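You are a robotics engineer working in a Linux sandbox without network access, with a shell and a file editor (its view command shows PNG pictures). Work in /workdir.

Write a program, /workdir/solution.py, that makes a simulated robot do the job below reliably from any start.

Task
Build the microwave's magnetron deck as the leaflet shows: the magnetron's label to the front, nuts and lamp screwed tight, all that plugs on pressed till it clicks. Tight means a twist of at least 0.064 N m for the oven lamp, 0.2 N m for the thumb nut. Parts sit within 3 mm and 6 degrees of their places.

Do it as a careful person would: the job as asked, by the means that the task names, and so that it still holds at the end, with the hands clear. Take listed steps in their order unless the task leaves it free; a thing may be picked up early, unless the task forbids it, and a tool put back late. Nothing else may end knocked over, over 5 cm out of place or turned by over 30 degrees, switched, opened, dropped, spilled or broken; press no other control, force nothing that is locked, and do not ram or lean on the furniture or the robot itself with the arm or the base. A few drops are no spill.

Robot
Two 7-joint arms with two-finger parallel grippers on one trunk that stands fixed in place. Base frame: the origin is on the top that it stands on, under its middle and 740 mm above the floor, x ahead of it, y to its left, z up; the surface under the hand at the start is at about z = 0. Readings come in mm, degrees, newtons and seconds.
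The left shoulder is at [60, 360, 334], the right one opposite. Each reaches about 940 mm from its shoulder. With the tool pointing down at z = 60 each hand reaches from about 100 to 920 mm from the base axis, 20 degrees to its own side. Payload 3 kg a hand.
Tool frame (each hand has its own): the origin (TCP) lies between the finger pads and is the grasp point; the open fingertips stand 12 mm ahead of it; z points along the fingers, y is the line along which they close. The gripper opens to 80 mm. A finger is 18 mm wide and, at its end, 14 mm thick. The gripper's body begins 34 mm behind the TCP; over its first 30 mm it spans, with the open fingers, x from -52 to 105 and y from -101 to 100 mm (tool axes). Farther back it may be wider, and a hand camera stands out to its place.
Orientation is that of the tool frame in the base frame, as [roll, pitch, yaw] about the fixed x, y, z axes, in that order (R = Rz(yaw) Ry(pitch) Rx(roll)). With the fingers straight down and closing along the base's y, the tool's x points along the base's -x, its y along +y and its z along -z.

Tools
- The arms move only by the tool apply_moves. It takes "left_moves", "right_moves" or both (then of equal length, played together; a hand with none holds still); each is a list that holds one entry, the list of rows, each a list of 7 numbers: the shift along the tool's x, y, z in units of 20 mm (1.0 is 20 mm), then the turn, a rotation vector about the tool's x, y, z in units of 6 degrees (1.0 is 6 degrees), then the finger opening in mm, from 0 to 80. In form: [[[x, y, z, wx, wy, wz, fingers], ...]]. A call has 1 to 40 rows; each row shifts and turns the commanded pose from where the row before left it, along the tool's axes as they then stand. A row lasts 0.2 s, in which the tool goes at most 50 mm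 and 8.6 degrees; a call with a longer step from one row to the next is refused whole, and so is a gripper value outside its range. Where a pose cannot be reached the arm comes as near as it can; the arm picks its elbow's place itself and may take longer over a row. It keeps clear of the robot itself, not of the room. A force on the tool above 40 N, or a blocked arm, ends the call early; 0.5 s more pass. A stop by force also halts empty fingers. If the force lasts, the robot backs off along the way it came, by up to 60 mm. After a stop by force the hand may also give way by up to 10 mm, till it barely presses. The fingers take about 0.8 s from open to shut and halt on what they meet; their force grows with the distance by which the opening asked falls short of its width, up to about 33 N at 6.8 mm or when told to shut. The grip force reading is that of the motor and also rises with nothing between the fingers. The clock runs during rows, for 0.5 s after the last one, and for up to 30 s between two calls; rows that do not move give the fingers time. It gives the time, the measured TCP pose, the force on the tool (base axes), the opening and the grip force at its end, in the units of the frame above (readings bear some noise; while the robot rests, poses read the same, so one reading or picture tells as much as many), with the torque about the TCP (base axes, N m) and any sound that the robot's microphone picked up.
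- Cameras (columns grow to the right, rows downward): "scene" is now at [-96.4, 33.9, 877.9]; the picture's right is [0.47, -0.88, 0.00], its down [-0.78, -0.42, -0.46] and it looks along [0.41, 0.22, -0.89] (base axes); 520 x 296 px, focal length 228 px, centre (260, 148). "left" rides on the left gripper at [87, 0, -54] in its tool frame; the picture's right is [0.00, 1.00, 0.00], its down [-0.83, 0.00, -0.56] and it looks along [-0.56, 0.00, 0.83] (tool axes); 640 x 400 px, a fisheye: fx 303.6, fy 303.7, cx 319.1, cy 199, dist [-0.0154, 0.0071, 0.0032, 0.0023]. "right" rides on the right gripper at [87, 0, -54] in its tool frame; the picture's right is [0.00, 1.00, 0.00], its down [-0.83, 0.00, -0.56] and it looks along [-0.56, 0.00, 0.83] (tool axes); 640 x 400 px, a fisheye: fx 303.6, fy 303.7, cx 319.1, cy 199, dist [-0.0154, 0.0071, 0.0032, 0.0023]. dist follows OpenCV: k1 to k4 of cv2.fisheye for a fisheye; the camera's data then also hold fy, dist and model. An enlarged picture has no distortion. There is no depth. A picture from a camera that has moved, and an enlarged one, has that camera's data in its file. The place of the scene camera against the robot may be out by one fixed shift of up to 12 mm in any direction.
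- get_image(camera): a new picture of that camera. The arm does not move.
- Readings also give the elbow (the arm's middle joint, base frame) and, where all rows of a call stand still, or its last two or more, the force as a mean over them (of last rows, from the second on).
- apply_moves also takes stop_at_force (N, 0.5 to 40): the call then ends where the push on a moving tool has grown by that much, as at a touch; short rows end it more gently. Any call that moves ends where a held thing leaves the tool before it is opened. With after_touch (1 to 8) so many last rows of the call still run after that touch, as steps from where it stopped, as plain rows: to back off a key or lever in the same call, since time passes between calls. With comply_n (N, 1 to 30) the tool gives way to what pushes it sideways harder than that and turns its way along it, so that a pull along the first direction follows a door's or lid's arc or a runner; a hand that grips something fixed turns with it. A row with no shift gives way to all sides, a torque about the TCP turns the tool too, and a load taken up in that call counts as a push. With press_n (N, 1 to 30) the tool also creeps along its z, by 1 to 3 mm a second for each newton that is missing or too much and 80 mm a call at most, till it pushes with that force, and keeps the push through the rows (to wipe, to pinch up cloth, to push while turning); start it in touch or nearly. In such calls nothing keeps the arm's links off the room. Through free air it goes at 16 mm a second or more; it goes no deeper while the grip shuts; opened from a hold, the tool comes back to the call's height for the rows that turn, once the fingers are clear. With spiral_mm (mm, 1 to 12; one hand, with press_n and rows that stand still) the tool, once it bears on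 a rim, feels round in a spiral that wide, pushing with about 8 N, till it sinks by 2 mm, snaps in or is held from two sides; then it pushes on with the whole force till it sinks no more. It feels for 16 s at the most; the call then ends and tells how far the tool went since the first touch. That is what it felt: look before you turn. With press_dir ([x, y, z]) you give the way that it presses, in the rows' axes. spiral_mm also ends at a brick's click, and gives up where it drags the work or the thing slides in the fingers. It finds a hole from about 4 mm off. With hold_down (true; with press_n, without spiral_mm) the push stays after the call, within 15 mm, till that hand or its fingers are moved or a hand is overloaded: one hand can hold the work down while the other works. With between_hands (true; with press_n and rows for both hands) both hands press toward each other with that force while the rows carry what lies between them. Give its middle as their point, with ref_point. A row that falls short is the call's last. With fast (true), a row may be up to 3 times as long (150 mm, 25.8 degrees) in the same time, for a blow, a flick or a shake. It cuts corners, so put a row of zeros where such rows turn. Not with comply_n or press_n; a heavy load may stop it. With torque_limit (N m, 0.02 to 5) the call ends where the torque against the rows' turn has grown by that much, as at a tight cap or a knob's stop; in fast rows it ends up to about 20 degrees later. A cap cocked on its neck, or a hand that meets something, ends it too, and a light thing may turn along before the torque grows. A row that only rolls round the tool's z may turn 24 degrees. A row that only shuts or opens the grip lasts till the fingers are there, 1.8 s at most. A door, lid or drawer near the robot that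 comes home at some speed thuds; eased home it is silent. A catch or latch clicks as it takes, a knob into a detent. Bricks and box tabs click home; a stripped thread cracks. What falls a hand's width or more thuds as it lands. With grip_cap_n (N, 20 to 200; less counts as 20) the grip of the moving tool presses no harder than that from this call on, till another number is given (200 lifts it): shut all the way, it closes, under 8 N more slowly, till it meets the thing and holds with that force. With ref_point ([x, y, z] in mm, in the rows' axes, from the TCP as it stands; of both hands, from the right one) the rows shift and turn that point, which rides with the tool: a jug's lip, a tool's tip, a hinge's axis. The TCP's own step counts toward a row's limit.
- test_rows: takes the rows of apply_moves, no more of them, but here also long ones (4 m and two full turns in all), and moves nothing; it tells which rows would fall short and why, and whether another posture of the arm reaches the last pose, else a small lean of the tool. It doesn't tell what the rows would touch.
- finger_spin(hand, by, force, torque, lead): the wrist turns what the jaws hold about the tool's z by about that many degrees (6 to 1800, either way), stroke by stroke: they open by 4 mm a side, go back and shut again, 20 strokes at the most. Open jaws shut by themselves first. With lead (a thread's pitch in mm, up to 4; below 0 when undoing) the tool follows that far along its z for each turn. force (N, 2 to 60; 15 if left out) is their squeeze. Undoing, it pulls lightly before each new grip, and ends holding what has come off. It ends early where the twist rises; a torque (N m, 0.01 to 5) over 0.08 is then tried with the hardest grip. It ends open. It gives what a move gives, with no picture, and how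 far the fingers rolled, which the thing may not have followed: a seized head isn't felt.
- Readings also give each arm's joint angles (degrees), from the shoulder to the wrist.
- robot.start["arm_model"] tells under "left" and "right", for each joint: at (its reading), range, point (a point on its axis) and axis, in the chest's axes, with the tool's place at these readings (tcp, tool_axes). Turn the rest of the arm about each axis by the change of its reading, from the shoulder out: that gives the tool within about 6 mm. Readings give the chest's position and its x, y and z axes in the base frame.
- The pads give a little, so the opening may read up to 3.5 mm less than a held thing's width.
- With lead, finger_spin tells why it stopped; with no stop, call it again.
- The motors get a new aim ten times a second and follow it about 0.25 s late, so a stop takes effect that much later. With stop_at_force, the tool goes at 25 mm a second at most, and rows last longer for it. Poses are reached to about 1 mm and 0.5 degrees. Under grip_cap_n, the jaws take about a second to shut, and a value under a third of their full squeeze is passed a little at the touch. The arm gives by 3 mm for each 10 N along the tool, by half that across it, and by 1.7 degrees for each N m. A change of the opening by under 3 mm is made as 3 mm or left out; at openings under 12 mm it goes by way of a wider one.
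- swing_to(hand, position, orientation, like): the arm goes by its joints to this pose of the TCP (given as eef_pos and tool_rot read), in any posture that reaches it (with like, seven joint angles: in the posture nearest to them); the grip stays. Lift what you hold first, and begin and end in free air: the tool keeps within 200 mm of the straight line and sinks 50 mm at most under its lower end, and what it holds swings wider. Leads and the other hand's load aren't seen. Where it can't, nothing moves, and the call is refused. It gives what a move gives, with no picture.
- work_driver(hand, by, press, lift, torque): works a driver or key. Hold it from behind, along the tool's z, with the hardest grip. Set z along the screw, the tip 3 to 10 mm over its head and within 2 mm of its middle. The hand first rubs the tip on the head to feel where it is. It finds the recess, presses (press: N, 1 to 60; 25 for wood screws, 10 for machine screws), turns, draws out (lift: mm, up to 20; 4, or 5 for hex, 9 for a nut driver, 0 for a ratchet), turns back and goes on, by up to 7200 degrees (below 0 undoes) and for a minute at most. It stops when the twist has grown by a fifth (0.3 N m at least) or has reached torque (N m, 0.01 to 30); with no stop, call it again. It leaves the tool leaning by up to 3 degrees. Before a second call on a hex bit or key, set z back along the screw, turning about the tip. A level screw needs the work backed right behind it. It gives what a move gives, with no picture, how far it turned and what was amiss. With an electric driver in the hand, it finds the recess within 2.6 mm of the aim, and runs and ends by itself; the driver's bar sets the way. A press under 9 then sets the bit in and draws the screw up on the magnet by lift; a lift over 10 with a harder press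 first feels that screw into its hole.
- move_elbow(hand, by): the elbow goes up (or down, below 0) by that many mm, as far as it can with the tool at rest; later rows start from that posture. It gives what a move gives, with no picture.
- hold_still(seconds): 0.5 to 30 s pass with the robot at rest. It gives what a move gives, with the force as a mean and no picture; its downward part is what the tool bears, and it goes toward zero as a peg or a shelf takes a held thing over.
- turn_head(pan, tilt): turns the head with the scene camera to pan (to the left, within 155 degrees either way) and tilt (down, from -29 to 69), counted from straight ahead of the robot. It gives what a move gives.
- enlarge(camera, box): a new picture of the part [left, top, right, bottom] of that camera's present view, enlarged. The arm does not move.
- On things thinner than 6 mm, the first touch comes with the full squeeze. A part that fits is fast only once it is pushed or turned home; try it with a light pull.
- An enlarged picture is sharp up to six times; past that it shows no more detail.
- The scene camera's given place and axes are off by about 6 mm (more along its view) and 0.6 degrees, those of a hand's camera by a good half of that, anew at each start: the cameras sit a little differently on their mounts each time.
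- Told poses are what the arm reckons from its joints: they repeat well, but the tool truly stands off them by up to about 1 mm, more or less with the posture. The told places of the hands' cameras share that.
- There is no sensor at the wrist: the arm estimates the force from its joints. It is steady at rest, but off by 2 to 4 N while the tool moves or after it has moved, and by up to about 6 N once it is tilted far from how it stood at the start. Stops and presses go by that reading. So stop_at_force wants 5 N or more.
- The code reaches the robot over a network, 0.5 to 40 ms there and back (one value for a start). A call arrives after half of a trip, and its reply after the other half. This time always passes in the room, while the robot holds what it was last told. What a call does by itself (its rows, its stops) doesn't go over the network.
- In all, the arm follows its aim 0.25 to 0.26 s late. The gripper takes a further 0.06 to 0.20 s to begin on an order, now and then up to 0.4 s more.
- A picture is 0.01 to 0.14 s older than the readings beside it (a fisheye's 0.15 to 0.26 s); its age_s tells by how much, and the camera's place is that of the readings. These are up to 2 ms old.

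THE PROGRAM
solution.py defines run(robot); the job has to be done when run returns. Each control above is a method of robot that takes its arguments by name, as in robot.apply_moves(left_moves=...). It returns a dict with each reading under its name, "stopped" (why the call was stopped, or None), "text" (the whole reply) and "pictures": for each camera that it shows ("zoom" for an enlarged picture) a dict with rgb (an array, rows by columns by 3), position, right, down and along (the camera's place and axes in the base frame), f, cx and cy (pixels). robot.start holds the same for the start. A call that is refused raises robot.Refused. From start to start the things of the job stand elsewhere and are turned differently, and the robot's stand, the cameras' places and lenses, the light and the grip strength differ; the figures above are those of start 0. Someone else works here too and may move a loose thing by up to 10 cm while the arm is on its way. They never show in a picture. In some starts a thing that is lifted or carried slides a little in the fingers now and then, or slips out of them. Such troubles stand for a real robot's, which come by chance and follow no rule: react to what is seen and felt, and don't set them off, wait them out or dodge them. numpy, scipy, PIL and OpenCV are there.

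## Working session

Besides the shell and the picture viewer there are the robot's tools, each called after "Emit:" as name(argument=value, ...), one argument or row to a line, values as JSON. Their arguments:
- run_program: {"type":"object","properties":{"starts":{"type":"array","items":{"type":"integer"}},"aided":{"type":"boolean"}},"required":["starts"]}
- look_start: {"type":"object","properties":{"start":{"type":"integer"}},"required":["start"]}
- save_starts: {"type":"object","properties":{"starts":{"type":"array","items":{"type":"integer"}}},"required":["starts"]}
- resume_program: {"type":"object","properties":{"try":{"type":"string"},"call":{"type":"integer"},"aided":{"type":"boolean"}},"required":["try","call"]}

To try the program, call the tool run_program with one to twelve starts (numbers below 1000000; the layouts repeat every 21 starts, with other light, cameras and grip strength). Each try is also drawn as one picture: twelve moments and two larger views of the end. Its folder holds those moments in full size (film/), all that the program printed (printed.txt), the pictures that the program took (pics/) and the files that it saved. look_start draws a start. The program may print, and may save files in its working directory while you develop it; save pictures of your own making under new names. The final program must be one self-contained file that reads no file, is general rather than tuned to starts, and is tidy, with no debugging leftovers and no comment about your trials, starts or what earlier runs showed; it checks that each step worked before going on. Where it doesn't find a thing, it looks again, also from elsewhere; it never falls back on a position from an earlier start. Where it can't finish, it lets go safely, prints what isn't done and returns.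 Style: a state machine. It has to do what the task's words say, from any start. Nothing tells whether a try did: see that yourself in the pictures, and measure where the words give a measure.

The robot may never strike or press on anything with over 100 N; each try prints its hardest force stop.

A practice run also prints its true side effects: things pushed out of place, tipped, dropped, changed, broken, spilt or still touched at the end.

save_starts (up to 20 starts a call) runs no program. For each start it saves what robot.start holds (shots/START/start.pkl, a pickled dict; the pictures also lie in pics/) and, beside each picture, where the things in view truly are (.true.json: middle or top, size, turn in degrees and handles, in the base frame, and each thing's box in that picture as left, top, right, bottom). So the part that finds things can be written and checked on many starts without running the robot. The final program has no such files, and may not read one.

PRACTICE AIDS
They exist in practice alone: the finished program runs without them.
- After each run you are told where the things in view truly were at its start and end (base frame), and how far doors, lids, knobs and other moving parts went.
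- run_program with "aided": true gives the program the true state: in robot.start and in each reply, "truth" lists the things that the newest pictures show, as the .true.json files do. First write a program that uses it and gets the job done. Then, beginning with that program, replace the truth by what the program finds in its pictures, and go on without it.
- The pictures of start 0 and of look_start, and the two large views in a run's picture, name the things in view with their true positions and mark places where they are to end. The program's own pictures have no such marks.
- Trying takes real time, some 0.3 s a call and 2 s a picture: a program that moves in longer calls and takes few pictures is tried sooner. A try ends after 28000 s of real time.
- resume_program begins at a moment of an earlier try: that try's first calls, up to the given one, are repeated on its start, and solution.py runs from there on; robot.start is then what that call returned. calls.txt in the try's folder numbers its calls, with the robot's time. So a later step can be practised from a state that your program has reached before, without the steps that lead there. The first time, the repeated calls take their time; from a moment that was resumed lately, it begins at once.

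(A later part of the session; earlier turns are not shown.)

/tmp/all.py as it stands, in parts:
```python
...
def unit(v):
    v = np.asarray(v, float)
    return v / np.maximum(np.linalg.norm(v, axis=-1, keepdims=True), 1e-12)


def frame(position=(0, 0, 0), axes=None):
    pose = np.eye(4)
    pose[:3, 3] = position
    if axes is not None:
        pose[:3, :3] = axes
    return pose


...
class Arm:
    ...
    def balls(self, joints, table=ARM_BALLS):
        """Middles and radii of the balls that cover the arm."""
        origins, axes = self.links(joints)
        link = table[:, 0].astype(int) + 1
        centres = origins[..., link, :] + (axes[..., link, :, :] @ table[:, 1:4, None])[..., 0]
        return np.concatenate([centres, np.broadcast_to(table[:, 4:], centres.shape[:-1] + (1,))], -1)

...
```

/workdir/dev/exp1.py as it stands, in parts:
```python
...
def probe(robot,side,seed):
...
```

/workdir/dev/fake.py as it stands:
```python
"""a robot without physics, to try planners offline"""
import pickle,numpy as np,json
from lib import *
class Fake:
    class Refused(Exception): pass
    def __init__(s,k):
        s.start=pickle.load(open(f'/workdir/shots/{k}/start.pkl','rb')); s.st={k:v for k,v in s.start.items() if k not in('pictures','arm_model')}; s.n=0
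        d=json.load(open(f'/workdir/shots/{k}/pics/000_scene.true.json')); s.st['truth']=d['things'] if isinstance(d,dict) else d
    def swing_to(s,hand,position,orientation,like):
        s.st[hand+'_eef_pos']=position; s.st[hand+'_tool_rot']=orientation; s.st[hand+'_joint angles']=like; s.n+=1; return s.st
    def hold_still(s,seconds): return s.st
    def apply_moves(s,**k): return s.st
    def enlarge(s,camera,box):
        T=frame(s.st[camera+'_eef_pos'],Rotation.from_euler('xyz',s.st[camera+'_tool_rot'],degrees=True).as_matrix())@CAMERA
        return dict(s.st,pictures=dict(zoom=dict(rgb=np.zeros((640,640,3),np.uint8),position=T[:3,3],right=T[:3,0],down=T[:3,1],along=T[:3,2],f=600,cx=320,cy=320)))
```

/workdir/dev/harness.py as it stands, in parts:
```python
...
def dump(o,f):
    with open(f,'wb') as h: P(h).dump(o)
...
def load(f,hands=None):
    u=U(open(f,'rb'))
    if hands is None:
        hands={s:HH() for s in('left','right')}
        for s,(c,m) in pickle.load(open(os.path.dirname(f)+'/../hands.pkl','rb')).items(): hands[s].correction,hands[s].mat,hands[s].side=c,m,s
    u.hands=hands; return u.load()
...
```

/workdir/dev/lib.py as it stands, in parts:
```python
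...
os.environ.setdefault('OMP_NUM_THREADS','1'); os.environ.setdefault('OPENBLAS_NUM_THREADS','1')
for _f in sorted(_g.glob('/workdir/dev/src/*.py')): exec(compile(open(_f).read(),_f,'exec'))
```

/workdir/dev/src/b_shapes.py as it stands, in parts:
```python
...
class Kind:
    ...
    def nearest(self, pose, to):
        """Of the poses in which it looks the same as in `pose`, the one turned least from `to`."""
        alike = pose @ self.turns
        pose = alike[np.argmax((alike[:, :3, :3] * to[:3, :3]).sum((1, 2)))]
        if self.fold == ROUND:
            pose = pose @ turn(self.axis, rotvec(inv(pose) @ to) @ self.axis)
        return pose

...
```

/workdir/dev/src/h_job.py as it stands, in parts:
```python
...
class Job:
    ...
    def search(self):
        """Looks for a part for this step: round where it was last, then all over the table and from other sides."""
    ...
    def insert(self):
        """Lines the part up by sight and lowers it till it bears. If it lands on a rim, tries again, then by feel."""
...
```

```bash
cd /workdir/dev; cat lib.py; cat > /tmp/p1.py <<'E'
import sys; sys.path.insert(0,'/workdir/dev')
import pickle,re,collections
from lib import *
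for f in ['021_start8','021_start19']:
    d=pickle.load(open('/workdir/runs/%s/probe.pkl'%f,'rb'))
    print(len(d)); c=collections.Counter(re.sub(r'[-\d.]+','N',x[2])[:260] for x in d)
    for k,v in c.most_common(12): print(v,k)
    for x in d[:4]: print(x[2])
d=pickle.load(open('/workdir/runs/019_start3/probe.pkl','rb')); print(len(d),type(d[0]),[type(a) for a in d[0]]); print(d[0][2] if len(d[0])>2 else '')
E
python3 /tmp/p1.py
```

```text
"""loads all pieces of the solution into this module (with true file names in tracebacks)"""
import os,glob as _g
os.environ.setdefault('OMP_NUM_THREADS','1'); os.environ.setdefault('OPENBLAS_NUM_THREADS','1')
for _f in sorted(_g.glob('/workdir/dev/src/*.py')): exec(compile(open(_f).read(),_f,'exec'))
840
48 right hand would fall short: row N, N, N, N, N, N, N, N, N, N, N, N, N, N, N, N, N, N, N (row N: the arm would meet the robot's body; short by N mm and N degrees; no clear posture reaches the last pose from here)
35 right hand would fall short: row N, N, N, N, N, N, N, N, N, N, N, N, N, N, N, N, N, N (row N: the arm would meet the robot's body; short by N mm and N degrees; no clear posture reaches the last pose from here)
32 right hand would fall short: row N, N, N, N, N, N, N, N, N, N (row N: the arm would meet the robot's body; short by N mm and N degrees; no clear posture reaches the last pose from here)
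29 right hand would fall short: row N, N, N, N, N, N, N, N, N, N, N, N (row N: the arm would meet the other arm; short by N mm and N degrees; no clear posture reaches the last pose from here)
26 right hand would fall short: row N, N, N, N, N, N, N, N, N, N, N, N, N, N (row N: the arm would meet the robot's body; short by N mm and N degrees; no clear posture reaches the last pose from here)
25 right hand would fall short: row N, N, N, N, N, N, N, N, N, N, N, N, N, N, N, N, N (row N: the arm would meet the robot's body; short by N mm and N degrees; no clear posture reaches the last pose from here)
23 right hand would fall short: row N, N, N, N, N, N, N, N, N, N, N, N, N, N, N, N, N, N, N, N, N, N, N, N, N, N, N, N, N, N, N, N, N, N, N, N, N, N, N, N (row N: the arm is stretched; short by N mm and N degrees; no clear posture reaches the last pose from here)
22 right hand would fall short: row N, N, N, N, N, N, N, N (row N: the arm would meet the robot's body; short by N mm and N degrees; no clear posture reaches the last pose from here)
21 right hand would fall short: row N, N, N, N, N, N, N, N, N, N, N, N, N, N, N, N, N, N, N, N (row N: the arm would meet the robot's body; short by N mm and N degrees; no clear posture reaches the last pose from here)
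21 right hand would fall short: row N, N, N, N, N, N, N, N, N, N, N, N, N (row N: the arm would meet the robot's body; short by N mm and N degrees; no clear posture reaches the last pose from here)
20 right hand would fall short: row N, N, N, N, N, N, N, N, N (row N: the arm would meet the robot's body; short by N mm and N degrees; no clear posture reaches the last pose from here)
20 right hand would fall short: row N, N, N, N, N, N, N, N, N, N, N, N, N (row N: the arm would meet the other arm; short by N mm and N degrees; no clear posture reaches the last pose from here)
right hand would fall short: row 16, 17, 18, 19, 20, 21, 22, 23, 24, 25, 26, 27, 28, 29, 30, 31, 32, 33, 34, 35, 36, 37, 38, 39, 40 (row 16: the arm would meet the other arm; short by 4.0 mm and 0.0 degrees; no clear posture reaches the last pose from here)
right hand would fall short: row 21, 22, 23, 24, 25, 26, 27, 28, 29, 30, 31, 32, 33, 34, 35, 36, 37, 38, 39, 40 (row 21: the arm would meet the robot's body; short by 4.0 mm and 0.0 degrees; no clear posture reaches the last pose from here)
right hand would fall short: row 32, 33, 34, 35, 36, 37, 38, 39, 40 (row 32: the arm would meet the other arm; short by 4.0 mm and 0.0 degrees; no clear posture reaches the last pose from here)
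right hand would fall short: row 22, 23, 24, 25, 26, 27, 28, 29, 30, 31, 32, 33, 34, 35, 36, 37, 38, 39, 40 (row 22: the arm would meet the robot's body; short by 7.0 mm and 0.0 degrees; no clear posture reaches the last pose from here)
840
53 right hand would fall short: row N, N, N, N, N, N, N, N, N, N, N, N, N, N, N, N, N, N, N (row N: the arm would meet the robot's body; short by N mm and N degrees; no clear posture reaches the last pose from here)
35 right hand would fall short: row N, N, N, N, N, N, N, N, N, N, N, N, N, N, N, N, N, N, N, N, N, N, N, N, N, N, N, N, N, N, N, N, N, N, N, N, N, N, N, N (row N: the arm is stretched; short by N mm and N degrees; no clear posture reaches the last pose from here)
30 right hand would fall short: row N, N, N, N, N, N, N, N, N, N, N, N, N, N, N, N, N, N (row N: the arm would meet the robot's body; short by N mm and N degrees; no clear posture reaches the last pose from here)
27 right hand would fall short: row N, N, N, N, N, N, N, N, N, N (row N: the arm would meet the other arm; short by N mm and N degrees; no clear posture reaches the last pose from here)
25 right hand would fall short: row N, N, N, N, N, N, N, N, N, N, N, N, N (row N: the arm would meet the other arm; short by N mm and N degrees; no clear posture reaches the last pose from here)
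23 right hand would fall short: row N, N, N, N, N, N, N, N, N, N, N, N (row N: the arm would meet the other arm; short by N mm and N degrees; no clear posture reaches the last pose from here)
23 right hand would fall short: row N, N, N, N, N, N, N, N, N, N, N, N, N, N, N, N, N (row N: the arm would meet the robot's body; short by N mm and N degrees; no clear posture reaches the last pose from here)
23 right hand would fall short: row N, N, N, N, N, N, N, N, N, N, N, N, N, N, N, N, N, N, N, N (row N: the arm would meet the robot's body; short by N mm and N degrees; no clear posture reaches the last pose from here)
23 right hand would fall short: row N, N, N, N, N, N, N, N, N, N, N (row N: the arm would meet the other arm; short by N mm and N degrees; no clear posture reaches the last pose from here)
22 right hand would fall short: row N, N, N, N, N, N, N, N, N, N, N, N, N, N, N (row N: the arm would meet the robot's body; short by N mm and N degrees; no clear posture reaches the last pose from here)
20 right hand would fall short: row N, N, N, N, N, N, N, N, N, N, N, N, N, N, N, N, N, N, N, N, N (row N: the arm would meet the robot's body; short by N mm and N degrees; no clear posture reaches the last pose from here)
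18 right hand would fall short: row N, N, N, N, N, N, N, N, N, N, N, N, N, N (row N: the arm would meet the other arm; short by N mm and N degrees; no clear posture reaches the last pose from here)
right hand would fall short: row 25, 26, 27, 28, 29, 30, 31, 32, 33, 34, 35, 36, 37, 38, 39, 40 (row 25: the arm would meet the other arm; short by 5.0 mm and 0.0 degrees; no clear posture reaches the last pose from here)
right hand would fall short: row 1, 2, 3, 4, 5, 6, 7, 8, 9, 10, 11, 12, 13, 14, 15, 16, 17, 18, 19, 20, 21, 22, 23, 24, 25, 26, 27, 28, 29, 30, 31, 32, 33, 34, 35, 36, 37, 38, 39, 40 (row 1: the arm would meet the other arm; short by 4.0 mm and 5.0 degrees; no clear posture reaches the last pose from here)
right hand would fall short: row 38, 39, 40 (row 38: the arm would meet the robot's body; short by 4.0 mm and 0.0 degrees; no clear posture reaches the last pose from here)
right hand would fall short: row 21, 22, 23, 24, 25, 26, 27, 28, 29, 30, 31, 32, 33, 34, 35, 36, 37, 38, 39, 40 (row 21: the arm would meet the other arm; short by 5.0 mm and 0.0 degrees; no clear posture reaches the last pose from here)
144 <class 'tuple'> [<class 'str'>, <class 'int'>, <class 'int'>, <class 'int'>, <class 'str'>, <class 'numpy.ndarray'>, <class 'numpy.ndarray'>]
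-16
```

```bash
cd /workdir/dev; cat > /tmp/p2.py <<'E'
import sys; sys.path.insert(0,'/workdir/dev')
import pickle,re,collections
from lib import *
from fake import Fake
j=Job(Fake(1)); L,R=j.body.hands
out=[]
for f in ['021_start8','021_start19']:
    for side,poses,text,joints,oj in pickle.load(open('/workdir/runs/%s/probe.pkl'%f,'rb')):
        m=re.search(r'\(row (\d+): ([^;]+); short by ([\d.]+) mm and ([\d.]+)',text)
        if not m: continue
        row,why,s,dg=int(m[1]),m[2],float(m[3]),float(m[4])
        if row<4 or s>9 or 'meet' not in why: continue
        # poses[row] is the goal of row
        d=unit(poses[row][:3,3]-poses[row-1][:3,3]); at=frame(-d*s)@poses[row]
        q=joints
        for p in [poses[1],poses[2],*poses[5:row:4],at]:
            q=R.arm.nearest(p,q) if q is not None else None
        if q is None: continue
        out.append((why,at,q,oj,dg))
pickle.dump(out,open('/tmp/contacts.pkl','wb')); print(len(out))
E
python3 /tmp/p2.py; cat > /tmp/p3.py <<'E'
import sys; sys.path.insert(0,'/workdir/dev')
import pickle,re,collections
from lib import *
from fake import Fake
j=Job(Fake(1)); L,R=j.body.hands
G=collections.defaultdict(list)
for why,at,q,oj,dg in pickle.load(open('/tmp/contacts.pkl','rb')):
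    a,b=R.arm.balls(q),L.arm.balls(oj)
    g=np.linalg.norm(a[:,None,:3]-b[:,:3],axis=2)-a[:,None,3]-b[:,3]
    i,k=np.unravel_index(g.argmin(),g.shape); G[why[-9:],i,k].append(g.min())
for k,v in sorted(G.items()):
    if len(v)>3: print(k,len(v),np.percentile(v,[0,10,50,90,100]).round())
E
python3 /tmp/p3.py
```

```text
1431
("ot's body", np.int64(20), np.int64(6)) 19 [-54. -30.   2.  19.  24.]
("ot's body", np.int64(21), np.int64(5)) 73 [-39. -25.   0.  16.  21.]
("ot's body", np.int64(21), np.int64(6)) 147 [-38. -26.  11.  25.  35.]
("ot's body", np.int64(23), np.int64(5)) 26 [-33. -18.  -1.  17.  23.]
("ot's body", np.int64(23), np.int64(6)) 85 [-7. -2. 11. 23. 60.]
("ot's body", np.int64(26), np.int64(5)) 18 [ 6. 12. 25. 30. 31.]
("ot's body", np.int64(27), np.int64(5)) 14 [ 8. 11. 21. 28. 29.]
("ot's body", np.int64(28), np.int64(3)) 40 [25. 26. 31. 36. 37.]
("ot's body", np.int64(28), np.int64(4)) 23 [-4. 14. 29. 33. 36.]
("ot's body", np.int64(28), np.int64(5)) 13 [-22. -15.  -2.  20.  30.]
("ot's body", np.int64(30), np.int64(3)) 8 [19. 19. 25. 31. 32.]
("ot's body", np.int64(30), np.int64(5)) 5 [18. 18. 20. 32. 36.]
("ot's body", np.int64(31), np.int64(2)) 8 [14. 14. 18. 24. 26.]
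("ot's body", np.int64(31), np.int64(3)) 69 [18. 21. 25. 29. 32.]
("ot's body", np.int64(31), np.int64(4)) 14 [28. 30. 35. 38. 39.]
("ot's body", np.int64(32), np.int64(5)) 14 [-23. -12.  17.  30.  36.]
("ot's body", np.int64(39), np.int64(2)) 6 [15. 16. 21. 22. 23.]
("ot's body", np.int64(39), np.int64(3)) 77 [18. 23. 25. 29. 31.]
("ot's body", np.int64(39), np.int64(4)) 5 [21. 25. 36. 38. 38.]
("ot's body", np.int64(40), np.int64(3)) 7 [27. 27. 29. 36. 36.]
("ot's body", np.int64(40), np.int64(5)) 8 [-1.  5.  9. 33. 35.]
("ot's body", np.int64(41), np.int64(2)) 11 [ 2. 13. 22. 25. 30.]
("ot's body", np.int64(41), np.int64(3)) 11 [25. 26. 29. 37. 38.]
("ot's body", np.int64(44), np.int64(3)) 4 [25. 26. 27. 29. 30.]
("ot's body", np.int64(45), np.int64(2)) 25 [ 1. 10. 20. 29. 30.]
("ot's body", np.int64(45), np.int64(3)) 20 [25. 27. 29. 31. 40.]
('other arm', np.int64(19), np.int64(6)) 13 [-49. -44. -30. -18.  -9.]
('other arm', np.int64(20), np.int64(6)) 32 [-79. -43. -24. -10.   0.]
('other arm', np.int64(21), np.int64(5)) 34 [-48. -40. -30. -11.  -6.]
('other arm', np.int64(21), np.int64(6)) 217 [-47. -36. -17.   3.  13.]
('other arm', np.int64(23), np.int64(5)) 16 [-41. -21. -15.  -8.  -3.]
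('other arm', np.int64(23), np.int64(6)) 120 [-19. -11.  -5.   2.   8.]
('other arm', np.int64(24), np.int64(6)) 22 [-10.  -9.  -6.   3.   4.]
('other arm', np.int64(26), np.int64(5)) 6 [-45. -32. -11.   2.   6.]
('other arm', np.int64(26), np.int64(6)) 10 [-25. -23. -16.  -5.  -1.]
('other arm', np.int64(27), np.int64(5)) 11 [-32. -27. -10.   4.   4.]
('other arm', np.int64(27), np.int64(6)) 17 [-19. -14.  -6.  11.  11.]
('other arm', np.int64(28), np.int64(5)) 39 [-52. -40. -23.  -3.   1.]
('other arm', np.int64(30), np.int64(5)) 5 [-14. -14.  -6.   6.  13.]
('other arm', np.int64(31), np.int64(5)) 15 [-28. -25. -15.  -3.   3.]
('other arm', np.int64(32), np.int64(5)) 47 [-36. -31. -21.  -6.   5.]
('other arm', np.int64(39), np.int64(5)) 12 [-33. -29. -18.   1.  39.]
('other arm', np.int64(40), np.int64(5)) 39 [-37. -33. -23.  -5.   1.]
```

```bash
cd /workdir/dev; cat > /tmp/p4.py <<'E'
import sys; sys.path.insert(0,'/workdir/dev')
import pickle,re,collections
from lib import *
from fake import Fake
from scipy.optimize import least_squares
j=Job(Fake(1)); L,R=j.body.hands
D=pickle.load(open('/tmp/contacts.pkl','rb'))
B=np.array([R.arm.balls(q) for why,at,q,oj,dg in D]); body=np.array(['body' in d[0] for d in D])
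print(collections.Counter(tuple(d[3].round()) for d in D).most_common(3))
def gaps(p):
    p=p.reshape(-1,4); g=np.linalg.norm(B[:,:,None,:3]-L.arm.shoulder-p[:,:3],axis=3)-B[:,:,None,3]-p[:,3]
    return g
def res(p):
    g=gaps(p).min((1,2)); return np.r_[g[body],np.minimum(g[~body],0)*0.3,(p-p0)*0.05]
for p0 in (np.array([0,0,-300,100,0,0,-240,100,0,0,-180,95,0,0,-120,90,0,0,-60,90,0,0,0,90.]),np.array([0,0,-260,100,0,0,-160,95,0,0,-60,90.])):
    r=least_squares(res,p0,loss='soft_l1',f_scale=4); print(r.x.reshape(-1,4).round()); g=gaps(r.x); m=g.min((1,2))
    print(np.percentile(m[body],[0,5,10,50,90,95,100]).round(),np.percentile(m[~body],[0,5,10,50,90,100]).round())
    G=collections.defaultdict(list)
    for x in g[body]:
        i,k=np.unravel_index(x.argmin(),x.shape); G[int(i)].append(x.min())
    for k,v in sorted(G.items()): print(k,len(v),np.percentile(v,[0,10,50,90,100]).round())
E
python3 /tmp/p4.py
```

```text
[((np.float64(-2.0), np.float64(-32.0), np.float64(-70.0), np.float64(115.0), np.float64(-28.0), np.float64(79.0), np.float64(17.0)), 589), ((np.float64(-2.0), np.float64(-32.0), np.float64(-70.0), np.float64(115.0), np.float64(-27.0), np.float64(79.0), np.float64(17.0)), 561), ((np.float64(-2.0), np.float64(-33.0), np.float64(-70.0), np.float64(115.0), np.float64(-28.0), np.float64(79.0), np.float64(17.0)), 281)]
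[[   5.   -6. -272.   94.]
 [  10.   -9. -216.   87.]
 [  -1.   -2. -202.   83.]
 [ -17.    7. -145.   68.]
 [  10.  -49.  -68.    4.]
 [ -28.   35.  -12.   67.]]
[-26.  -6.  -4.   0.   4.   6. 107.] [-25. -12.  -8.  12.  47.  96.]
21 1 [-19. -19. -19. -19. -19.]
23 2 [-4. -4. -2.  0.  1.]
24 4 [-2. -2. -1.  4.  5.]
26 5 [-11. -10.  -1.   2.   3.]
27 12 [-0.  4.  8. 14. 14.]
28 142 [-26.  -2.   1.   3.   7.]
30 83 [-22.  -6.  -1.   3.  10.]
31 123 [ -8.  -5.   0.   5. 107.]
32 51 [-7. -6.  1.  7. 11.]
39 165 [-11.  -3.  -1.   3.   6.]
40 62 [-9. -5. -1.  1. 44.]
41 43 [-3. -1.  1.  4.  6.]
42 7 [-1. -0.  2.  5.  6.]
43 3 [-4. -4. -4.  0.  1.]
44 7 [-3. -1.  2.  5.  6.]
45 53 [-4. -2.  2.  4.  6.]
[[   4.   -5. -272.   95.]
 [  10.   -9. -216.   86.]
 [ -23.   10.  -53.   63.]]
[-26.  -6.  -4.   0.   4.   6. 107.] [-25. -12.  -8.  12.  47.  93.]
21 1 [-19. -19. -19. -19. -19.]
23 2 [-4. -4. -2.  0.  1.]
24 4 [-2. -2. -1.  4.  5.]
26 5 [-11. -10.  -1.   2.   3.]
27 12 [-0.  4.  8. 14. 14.]
28 142 [-26.  -2.   1.   3.   7.]
30 83 [-22.  -6.  -1.   3.  10.]
31 124 [ -8.  -5.   0.   5. 107.]
32 50 [-7. -6.  1.  7. 11.]
39 165 [-11.  -3.  -1.   3.   6.]
40 62 [-9. -5. -2.  1. 44.]
41 43 [-3. -1.  1.  4.  6.]
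42 7 [-1. -0.  2.  5.  6.]
43 3 [-4. -4. -4.  0.  1.]
44 7 [-3. -1.  2.  5.  6.]
45 53 [-4. -2.  2.  4.  6.]
```

```bash
cd /workdir/dev; cat > /tmp/p5.py <<'E'
import sys; sys.path.insert(0,'/workdir/dev')
import pickle,re,collections
from lib import *
d=pickle.load(open('/workdir/runs/019_start3/probe.pkl','rb'))
for x in d[:144:6]: print(x[:4],x[4][:200].replace('\n',' '),x[5].round(),x[6].round())
E
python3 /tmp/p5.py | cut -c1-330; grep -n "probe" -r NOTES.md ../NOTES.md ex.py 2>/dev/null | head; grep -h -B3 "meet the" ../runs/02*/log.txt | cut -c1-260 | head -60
```

```text
('left', 345, -16, 0) left hand would fall short: row 1, 2, 3, 4, 5, 6, 7, 8, 9, 10, 11, 12, 13, 14, 15, 16, 17, 18, 19, 20, 21, 22, 23, 24, 25, 26, 27, 28, 29, 30, 31, 32, 33, 34, 35, 36 (row 1: the arm would meet the rob [  0. -10.  -0. 110.   0.  60. -45.] [ -1. -33. -70. 115. -28.  79.  18.]
('left', 345, -16, 180) left hand would fall short: row 12, 13, 14, 15, 16, 17, 18, 19, 20, 21, 22, 23, 24, 25, 26, 27, 28, 29, 30, 31, 32, 33, 34, 35, 36 (row 12: joint 4, 7 at its end (1 is at the shoulder); short by 7.0 m [  0. -10.  -0. 110.   0.  60. -45.] [ -1. -33. -70. 115. -28.  79.  18.]
('left', 345, 0, 0) left hand would fall short: row 8, 9, 10, 11, 12, 13, 14, 15, 16, 17, 18, 19, 20, 21, 22, 23, 24, 25, 26, 27, 28, 29, 30, 31, 32, 33, 34, 35, 36 (row 8: joint 4 at its end (1 is at the shoulder); shor [  0. -10.  -0. 110.   0.  60. -45.] [ -1. -33. -70. 115. -28.  79.  18.]
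('left', 345, 0, 180) left hand would fall short: row 2, 3, 4, 5, 6, 7, 8, 9, 10, 11, 12, 13, 14, 15, 16, 17, 18, 19, 20, 21, 22, 23, 24, 25, 26, 27, 28, 29, 30, 31, 32, 33, 34, 35, 36 (row 2: the arm would meet the robot' [  0. -10.  -0. 110.   0.  60. -45.] [ -1. -33. -70. 115. -28.  79.  18.]
('left', 345, 16, 0) left hand would fall short: row 15, 16, 17, 18, 19, 20, 21, 22, 23, 24, 25, 26, 27, 28, 29, 30, 31, 32, 33, 34, 35, 36 (row 15: the arm would meet the robot's body; short by 3.0 mm and 0.0 degrees; no [  0. -10.  -0. 110.   0.  60. -45.] [ -1. -33. -70. 115. -28.  79.  18.]
('left', 345, 16, 180) left hand would fall short: row 1, 2, 3, 4, 5, 6, 7, 8, 9, 10, 11, 12, 13, 14, 15, 16, 17, 18, 19, 20, 21, 22, 23, 24, 25, 26, 27, 28, 29, 30, 31, 32, 33, 34, 35, 36 (row 1: the arm would meet the rob [  0. -10.  -0. 110.   0.  60. -45.] [ -1. -33. -70. 115. -28.  79.  18.]
('left', 390, -16, 0) left hand would fall short: row 1, 2, 3, 4, 5, 6, 7, 8, 9, 10, 11, 12, 13, 14, 15, 16, 17, 18, 19, 20, 21, 22, 23, 24, 25, 26, 27, 28, 29, 30, 31, 32, 33, 34, 35, 36 (row 1: the arm would meet the rob [  0. -10.  -0. 110.   0.  60. -45.] [ -1. -33. -70. 115. -28.  79.  18.]
('left', 390, -16, 180) left hand would fall short: row 11, 12, 13, 14, 15, 16, 17, 18, 19, 20, 21, 22, 23, 24, 25, 26, 27, 28, 29, 30, 31, 32, 33, 34, 35, 36 (row 11: joint 4, 7 at its end (1 is at the shoulder); short by 8 [  0. -10.  -0. 110.   0.  60. -45.] [ -1. -33. -70. 115. -28.  79.  18.]
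('left', 390, 0, 0) left hand would fall short: row 9, 10, 11, 12, 13, 14, 15, 16, 17, 18, 19, 20, 21, 22, 23, 24, 25, 26, 27, 28, 29, 30, 31, 32, 33, 34, 35, 36 (row 9: joint 4 at its end (1 is at the shoulder); short b [  0. -10.  -0. 110.   0.  60. -45.] [ -1. -33. -70. 115. -28.  79.  18.]
('left', 390, 0, 180) left hand would fall short: row 2, 3, 4, 5, 6, 7, 8, 9, 10, 11, 12, 13, 14, 15, 16, 17, 18, 19, 20, 21, 22, 23, 24, 25, 26, 27, 28, 29, 30, 31, 32, 33, 34, 35, 36 (row 2: the arm would meet the robot' [  0. -10.  -0. 110.   0.  60. -45.] [ -1. -33. -70. 115. -28.  79.  18.]
('left', 390, 16, 0) left hand would fall short: row 16, 17, 18, 19, 20, 21, 22, 23, 24, 25, 26, 27, 28, 29, 30, 31, 32, 33, 34, 35, 36 (row 16: joint 4 at its end (1 is at the shoulder); short by 6.0 mm and 0.0 degrees;  [  0. -10.  -0. 110.   0.  60. -45.] [ -1. -33. -70. 115. -28.  79.  18.]
('left', 390, 16, 180) left hand would fall short: row 1, 2, 3, 4, 5, 6, 7, 8, 9, 10, 11, 12, 13, 14, 15, 16, 17, 18, 19, 20, 21, 22, 23, 24, 25, 26, 27, 28, 29, 30, 31, 32, 33, 34, 35, 36 (row 1: the arm would meet the rob [  0. -10.  -0. 110.   0.  60. -45.] [ -1. -33. -70. 115. -28.  79.  18.]
('right', 345, -16, 0) right hand would fall short: row 10, 11, 12, 13, 14, 15, 16, 17, 18, 19, 20, 21, 22, 23, 24, 25, 26, 27, 28, 29, 30, 31, 32, 33, 34, 35, 36 (row 10: the arm would meet the robot's body; short by 4.0 m [ 29.  17.  38.  98. -11.  69.  70.] [ -2. -33. -70. 115. -28.  79.  17.]
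('right', 345, -16, 180) right hand would fall short: row 25, 26, 27, 28, 29, 30, 31, 32, 33, 34, 35, 36 (row 25: the arm would meet the robot's body; short by 8.0 mm and 0.0 degrees; no clear posture reaches the last pose fr [ 29.  17.  38.  98. -11.  69.  70.] [ -2. -33. -70. 115. -28.  79.  17.]
('right', 345, 0, 0) right hand would fall short: row 13, 14, 15, 16, 17, 18, 19, 20, 21, 22, 23, 24, 25, 26, 27, 28, 29, 30, 31, 32, 33, 34, 35, 36 (row 13: the arm would meet the robot's body; short by 7.0 mm and 0.0 de [ 29.  17.  38.  98. -11.  69.  70.] [ -2. -33. -70. 115. -28.  79.  17.]
('right', 345, 0, 180) right hand would fall short: row 22, 23, 24, 25, 26, 27, 28, 29, 30, 31, 32, 33, 34, 35, 36 (row 22: the arm would meet the robot's body; short by 4.0 mm and 0.0 degrees; no clear posture reaches the  [ 29.  17.  38.  98. -11.  69.  70.] [ -2. -33. -70. 115. -28.  79.  17.]
('right', 345, 16, 0) right hand would fall short: row 17, 18, 19, 20, 21, 22, 23, 24, 25, 26, 27, 28, 29, 30, 31, 32, 33, 34, 35, 36 (row 17: the arm would meet the robot's body; short by 5.0 mm and 0.0 degrees; no clear  [ 29.  17.  38.  98. -11.  69.  70.] [ -2. -33. -70. 115. -28.  79.  17.]
('right', 345, 16, 180) right hand would fall short: row 1, 2, 3, 4, 5, 6, 7, 8, 9, 10, 11, 12, 13, 14, 15, 16, 17, 18, 19, 20, 21, 22, 23, 24, 25, 26, 27, 28, 29, 30, 31, 32, 33, 34, 35, 36 (row 1: the arm would meet the ro [ 29.  17.  38.  98. -11.  69.  70.] [ -2. -33. -70. 115. -28.  79.  17.]
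('right', 390, -16, 0) right hand would fall short: row 11, 12, 13, 14, 15, 16, 17, 18, 19, 20, 21, 22, 23, 24, 25, 26, 27, 28, 29, 30, 31, 32, 33, 34, 35, 36 (row 11: the arm would meet the robot's body; short by 7.0 mm an [ 29.  17.  38.  98. -11.  69.  70.] [ -2. -33. -70. 115. -28.  79.  17.]
('right', 390, -16, 180) right hand would fall short: row 1, 2, 3, 4, 5, 6, 23, 24, 25, 26, 27, 28, 29, 30, 31, 32, 33, 34, 35, 36 (row 1: the arm is stretched; short by 15.0 mm and 11.0 degrees; no clear posture reaches the  [ 29.  17.  38.  98. -11.  69.  70.] [ -2. -33. -70. 115. -28.  79.  17.]
('right', 390, 0, 0) right hand would fall short: row 13, 14, 15, 16, 17, 18, 19, 20, 21, 22, 23, 24, 25, 26, 27, 28, 29, 30, 31, 32, 33, 34, 35, 36 (row 13: the arm would meet the robot's body; short by 4.0 mm and 0.0 de [ 29.  17.  38.  98. -11.  69.  70.] [ -2. -33. -70. 115. -28.  79.  17.]
('right', 390, 0, 180) right hand would fall short: row 22, 23, 24, 25, 26, 27, 28, 29, 30, 31, 32, 33, 34, 35, 36 (row 22: the arm would meet the other arm; short by 6.0 mm and 0.0 degrees; no clear posture reaches the las [ 29.  17.  38.  98. -11.  69.  70.] [ -2. -33. -70. 115. -28.  79.  17.]
('right', 390, 16, 0) right hand would fall short: row 1, 2, 3, 4, 5, 6, 18, 19, 20, 21, 22, 23, 24, 25, 26, 27, 28, 29, 30, 31, 32, 33, 34, 35, 36 (row 1: the arm is stretched; short by 21.0 mm and 1.0 degrees; no clear p [ 29.  17.  38.  98. -11.  69.  70.] [ -2. -33. -70. 115. -28.  79.  17.]
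('right', 390, 16, 180) right hand would fall short: row 1, 2, 3, 4, 5, 6, 7, 8, 9, 10, 11, 12, 13, 14, 15, 16, 17, 18, 19, 20, 21, 22, 23, 24, 25, 26, 27, 28, 29, 30, 31, 32, 33, 34, 35, 36 (row 1: the arm would meet the ro [ 29.  17.  38.  98. -11.  69.  70.] [ -2. -33. -70. 115. -28.  79.  17.]
  [v48]  base 0.77 0.78 [0.2 1.3 0.6] [ 0.06  0.   -0.05]
  [v49]  base 0.77 0.77 [0.1 1.6 0.4] [-0.02  0.01 -0.06]
  at [201.7 237.7  55.4] [ 0.9 -0.6  0. ]
SETBACK right hand would fall short: row 7 (row 7: the arm would meet the robot's body; short by 0.0 mm and 5.0 degrees; no clear posture reaches the last pose from here; it does with the tool turned by [4.0, 14.0, 2.0] degrees about the base axes)
--
  stroke 6.4 right lean 0 span 75.0 open 34 way 3
  [v35]  base 0.73 0.73 [-0.8  0.6  0.3] [0.04 0.   0.06]
  at [253.9 240.4 136.9] [-1.  -0.5  0.3]
SETBACK right hand would fall short: row 3 (row 3: the arm would meet the robot's body; short by 29.0 mm and 0.0 degrees; no clear posture reaches the last pose from here; it does with the tool turned by [-8.0, 13.0, 0.0] degrees about the base axes)
--
  [v38]  base 0.76 0.77 [-0.7  0.7  0.6] [ 0.06 -0.02  0.06]
  [v39]  base 0.74 0.74 [-0.8  0.7  0.6] [ 0.03 -0.02  0.05]
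  at [224.1 248.   55.6] [-0.5 -0.7  0.9]
SETBACK right hand would fall short: row 6, 7 (row 6: the arm would meet the robot's body; short by 0.0 mm and 3.0 degrees; no clear posture reaches the last pose from here; it does with the tool turned by [-4.0, 14.0, 3.0] degrees about the base axes)
--
  [v42]  base 0.39 0.42 [-0.3  0.6  0.8] [0.03 0.01 0.06]
  [v43]  base 0.37 0.38 [-0.1  0.4  0.2] [-0.09 -0.05  0.05]
  at [224.7 247.8  55.1] [-0.4 -0.6  0.3]
SETBACK right hand would fall short: row 6, 7 (row 6: the arm would meet the robot's body; short by 0.0 mm and 3.0 degrees; no clear posture reaches the last pose from here; it does with the tool turned by [7.0, 12.0, 5.0] degrees about the base axes)
--
  stroke 10.3 right lean 0 span 75.0 open 34 way 3
  [v46]  base 0.74 0.74 [-0.5  1.   0.4] [ 0.04 -0.    0.03]
  at [253.5 240.1 140.4] [-0.3 -1.2  0.5]
SETBACK right hand would fall short: row 3 (row 3: the arm would meet the robot's body; short by 29.0 mm and 0.0 degrees; no clear posture reaches the last pose from here; it does with the tool turned by [-8.0, 13.0, 0.0] degrees about the base axes)
--
  [v49]  base 0.79 0.79 [-0.9  1.1  0.4] [0.01 0.01 0.07]
  [v50]  base 0.73 0.73 [-1.   1.   0.5] [0.02 0.01 0.06]
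  at [223.3 248.6  55.2] [-0.4 -0.4  2.3]
SETBACK right hand would fall short: row 9 (row 9: the arm would meet the robot's body; short by 0.0 mm and 7.0 degrees; no clear posture reaches the last pose from here; it does with the tool turned by [-4.0, 14.0, 4.0] degrees about the base axes)
Giving up: right hand would fall short: row 9 (row 9: the arm would meet the robot's body; short by 0.0 mm and 7.0 degrees; no clear posture reaches the last pose from here; it does with the tool turned by [-4.0, 14.0, 4.0] degrees about the base axes)
--
  [v39]  in hand 0.64 (0.64, next 0.51) [ 0.3 -0.2  1. ] [ 0.  -1.4 -0. ]  base 0.61 0.62 [ 0.9 -0.1 -0. ] [-0.02 -0.04 -0.03]
  TRUE [250. 479. 132.] yaw 126.0 tilt 1 mine [-0.2 -0.5 -0.4] 
  at [249.  478.6 143.1] [ 1.9 -1.8 -0.1]
SETBACK left hand would fall short: row 1, 2 (row 1: the arm would meet the robot's body; short by 30.0 mm and 1.0 degrees; no clear posture reaches the last pose from here; it does with the tool turned by [-14.0, 6.0, 0.0] degrees about the base axes)
```

```bash
cd /workdir/dev; cat tstroke.py fake.py; cat lg.sh ck.py; cat > /tmp/p6.py <<'E'
import sys; sys.path.insert(0,'/workdir/dev')
import pickle,re,collections,glob
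from lib import *
from fake import Fake
import harness
j=Job(Fake(3))
for f in sorted(glob.glob('/workdir/runs/021_start3/ck/*')): print(f.split('/')[-1],end=' ')
E
python3 /tmp/p6.py; grep -n -B12 -A6 "left hand would fall" ../runs/021_start3/log.txt | cut -c1-220
```

```text
from data import *
from fake import Fake
import sys
K={k.name:k for k in list(NAMES.values())+list(TRAYS)+[LEAFLET,MAST]}
b=Body(Fake(0))
for h in b.hands: h.joints=PARKED
for a in sys.argv[2:]:
    x,y,yaw=map(float,a.split(',')); D=shift(x,y)@turn(Z,yaw); steps=leaflet_steps(); out=[]
    for i in map(int,sys.argv[1].split(',')):
        b.things=[Thing(MAST,np.eye(4)),Thing(DECK,D)]
        for st in steps[:i]: b.things.append(Thing(st.kind,b.known(st.base)[0].pose@st.seat))
        st=steps[i]; t0=time.time(); r=next(filter(None,(best_stroke(Site(b,Thing(st.kind,np.eye(4)),D@st.seat,st.entry+6,notch=n),b.hands) for n in(15,2))),None)
        if r: g,s,d=r[1]; T=s.way[-1]; out.append('%d: %.0f %s lean %d z %.0f yaw %.0f span %d open %.0f %s way %d [%.0fs]'%(i,r[0],s.hand.side[0],g.lean,g.tool[2,3],np.degrees(np.arctan2(T[1,0],T[0,0])),d,s.opening,s.inner.round().astype(int),len(s.way),time.time()-t0))
        else: out.append('%d: NONE [%.0fs]'%(i,time.time()-t0))
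    print(a,*out,sep='\n   ' if len(out)>1 else ' ',flush=True)
"""a robot without physics, to try planners offline"""
import pickle,numpy as np,json
from lib import *
class Fake:
    class Refused(Exception): pass
    def __init__(s,k):
        s.start=pickle.load(open(f'/workdir/shots/{k}/start.pkl','rb')); s.st={k:v for k,v in s.start.items() if k not in('pictures','arm_model')}; s.n=0
        d=json.load(open(f'/workdir/shots/{k}/pics/000_scene.true.json')); s.st['truth']=d['things'] if isinstance(d,dict) else d
    def swing_to(s,hand,position,orientation,like):
        s.st[hand+'_eef_pos']=position; s.st[hand+'_tool_rot']=orientation; s.st[hand+'_joint angles']=like; s.n+=1; return s.st
    def hold_still(s,seconds): return s.st
    def apply_moves(s,**k): return s.st
    def enlarge(s,camera,box):
        T=frame(s.st[camera+'_eef_pos'],Rotation.from_euler('xyz',s.st[camera+'_tool_rot'],degrees=True).as_matrix())@CAMERA
        return dict(s.st,pictures=dict(zoom=dict(rgb=np.zeros((640,640,3),np.uint8),position=T[:3,3],right=T[:3,0],down=T[:3,1],along=T[:3,2],f=600,cx=320,cy=320)))
#!/bin/bash
# lg.sh RUN [from-pattern] [width]: compact log
for d in /workdir/runs/$1; do echo "== $d"; sed -n "/${2:-study}/,\$p" $d/log.txt | sed 's/ *\[v[0-9]*\]//g; s/ real .*//' | grep -v "^plan\|^pick\|^carry\|^press\|^insert\|^check\|^Traceback\|^    [a-z~ ]*[ =(]" | tr -s ' ' | cut -c1-${3:-170}; done
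"""ck.py RUN [state]: call numbers for checkpoints"""
import sys,glob,os
run=min(glob.glob('/workdir/runs/'+sys.argv[1]+'*'),key=len); calls=[l.split() for l in open(run+'/calls.txt') if l[0].isdigit()]
heads={}
for l in open(run+'/log.txt'):
    if ' t=' in l and not l.startswith('end'): heads[l.split(' t=')[1].split()[0]]=' '.join(l.split(']')[-1].split()[1:3])
print(os.path.basename(run),end=': ')
for f in sorted(glob.glob(run+'/ck/*.pkl')):
    n,*s,t=os.path.basename(f)[:-4].split('_'); s='_'.join(s)
    if s in (sys.argv[2:] or ['choose']): print(s,heads.get(t,''),'->',max([int(c[0]) for c in calls if abs(float(c[1])-float(t))<0.06],default=None),end='; ')
print()
003_choose_101.00.pkl 004_study_101.00.pkl 005_plan_138.90.pkl 006_pick_138.90.pkl 007_carry_169.30.pkl 008_insert_184.60.pkl 009_press_188.50.pkl 010_check_190.80.pkl 011_choose_194.80.pkl 012_study_194.80.pkl 013_plan_209.90.pkl 014_pick_209.90.pkl 015_carry_237.20.pkl 016_insert_249.10.pkl 017_press_256.20.pkl 018_check_259.00.pkl 019_choose_264.20.pkl 020_study_264.20.pkl 021_plan_280.20.pkl 022_pick_280.20.pkl 023_carry_316.70.pkl 024_recover_334.60.pkl 025_replan_334.60.pkl 026_set_down_334.60.pkl 027_study_371.60.pkl 028_plan_381.20.pkl 029_pick_381.20.pkl 030_carry_405.80.pkl 031_insert_424.20.pkl 032_press_429.60.pkl 033_check_432.00.pkl 034_recover_436.40.pkl 035_study_436.40.pkl 036_screw_467.60.pkl 52-    next to nut 0.69 0.52 [-0.1 -0.3  0. ]
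53-  TRUE [ 296. -109.   16.] yaw -91.0 tilt 0 mine [ 0.4 -0.1 -0.3] 
54-plan 2 nut t=280.20 real 372 cpu 67
55-  plan 16.4 left lean 0 width 25.5 direct True open 40 40 way 2 5
56-pick 2 nut t=280.20 real 399 cpu 90
57-  [v37]  part 0.70 share 1.00 [ 0.2  0.  -0.1] [0.2 0.1]
58-  [v38]  part 0.67 share 0.98 [ 0.1 -0.1  0. ] [0.1 0.1]
59-  gripped 25.7 of 25.5 [1.  0.7]
60-carry 2 nut t=316.70 real 420 cpu 90
61-  [v39]  in hand 0.64 (0.64, next 0.51) [ 0.3 -0.2  1. ] [ 0.  -1.4 -0. ]  base 0.61 0.62 [ 0.9 -0.1 -0. ] [-0.02 -0.04 -0.03]
62-  TRUE [250. 479. 132.] yaw 126.0 tilt 1 mine [-0.2 -0.5 -0.4] 
63-  at [249.  478.6 143.1] [ 1.9 -1.8 -0.1]
64:SETBACK left hand would fall short: row 1, 2 (row 1: the arm would meet the robot's body; short by 30.0 mm and 1.0 degrees; no clear posture reaches the last pose from here; it does with the tool turned by [-14.0, 6.0
65-recover 2 nut t=334.60 real 448 cpu 96
66-replan 2 nut t=334.60 real 448 cpu 96
67-set_down 2 nut t=334.60 real 461 cpu 110
68-  [v40]  in hand 0.64 (0.64, next 0.52) [-0.6 -0.3  0.3] [ 0.  -0.1 -0.1]study 2 nut t=371.60 real 502 cpu 113
69-  [v41]  [v42]  study 0.71 [0.6 0.8] [490. 779.   7.] [ 0.   -0.01  1.  ]
70-  TRUE [489. 780.   8.] yaw 15.0 tilt 0 mine [ 0.7 -0.8 -0.4] 
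```

```bash
cd /workdir/dev; cat > /tmp/p7.py <<'E'
import sys; sys.path.insert(0,'/workdir/dev')
import pickle,re,collections,glob
from lib import *
from fake import Fake
from harness import load
j=Job(Fake(3)); s=load('/workdir/runs/021_start3/ck/023_carry_316.70.pkl',{h.side:h for h in j.body.hands}); vars(j).update(s['job']); j.body.things=s['things']
h=j.hand; st=j.goal; print(st.joints.round(),st.inner.round()); tool=st.at@j.grip.tool; q=st.joints
for o in st.way:
    p=o@tool; q=h.arm.nearest(p,q); a=h.arm.balls(q)
    foot=np.array([(0,0,-272,101),(0,0,-216,100)])+[*h.arm.shoulder,0]
    for nm,b in (('old',a[TRUNK]),('foot',foot)):
        g=np.linalg.norm(a[19:,None,:3]-b[:,:3],axis=2)-a[19:,None,3]-b[:,3]; i,k=np.unravel_index(g.argmin(),g.shape); print(nm,'%.0f'%g.min(),i+19,k,end='; ')
    print(p[:3,3].round(),q.round())
E
python3 /tmp/p7.py; sed -n '/^SETBACK left/p' ../runs/021_start3/log.txt
```

```text
[  75.   10. -115.  157. -160.  -28.  -82.] [  29.    7.  -53.  168. -143.   -9.  -85.]
old 28 26 8; foot 50 39 1; [249. 479. 143.] [  74.   11. -114.  158. -159.  -29.  -83.]
old 25 24 8; foot 52 39 1; [258. 420. 143.] [  91.   17. -119.  162. -150.  -30.  -80.]
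old 19 23 8; foot 42 39 1; [258. 420. 113.] [  72.   13. -100.  162. -147.  -23.  -83.]
old -6 23 8; foot 7 39 1; [229. 415.  83.] [  55.    9.  -88.  168. -142.  -14.  -95.]
old -10 23 8; foot 18 39 1; [233. 386.  83.] [  67.    9.  -91.  169. -140.  -14.  -88.]
SETBACK left hand would fall short: row 1, 2 (row 1: the arm would meet the robot's body; short by 30.0 mm and 1.0 degrees; no clear posture reaches the last pose from here; it does with the tool turned by [-14.0, 6.0, 0.0] degrees about the base axes)
```

```bash
cd /workdir; python3 - <<'E'
import json
d=json.load(open('/workdir/shots/0/pics/000_scene.true.json'))
d=d['things'] if isinstance(d,dict) else d
for t in d:
    if 'deck' in t['name'] or 'tray' in t['name'] or 'leaf' in t['name']: print(t)
E
ls runs; ls runs/021_start3
```

```text
{'name': 'magnetron deck', 'centre': [280.0, 250.0, 30.0], 'size': [430.0, 200.0, 59.0], 'yaw': -90.0, 'tilt': 0, 'foot_top_z': [0.0, 59.0], 'box': [219, 111, 315, 191]}
002_start1
003_start0
004_start0
005_start0
006_start0
007_start2
007_start4
008_start2
008_start4
009_start8
010_start0
010_start1
010_start2
010_start3
010_start4
010_start5
010_start6
010_start7
010_start8
010_start9
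011_start1
012_start1
013_start1
013_start13
013_start5
014_start1
014_start13
014_start2
014_start5
015_start1
015_start13
015_start2
015_start5
016_start13
016_start4
016_start5
017_start1
018_start1
019_start3
020_start1
020_start13
020_start2
020_start4
020_start5
020_start7
021_start1
021_start13
021_start19
021_start3
021_start4
021_start5
021_start8
calls.txt
ck
film
film.png
hands.pkl
lens.pkl
log.txt
pics
printed.txt
solution.py
texts.txt
v
```

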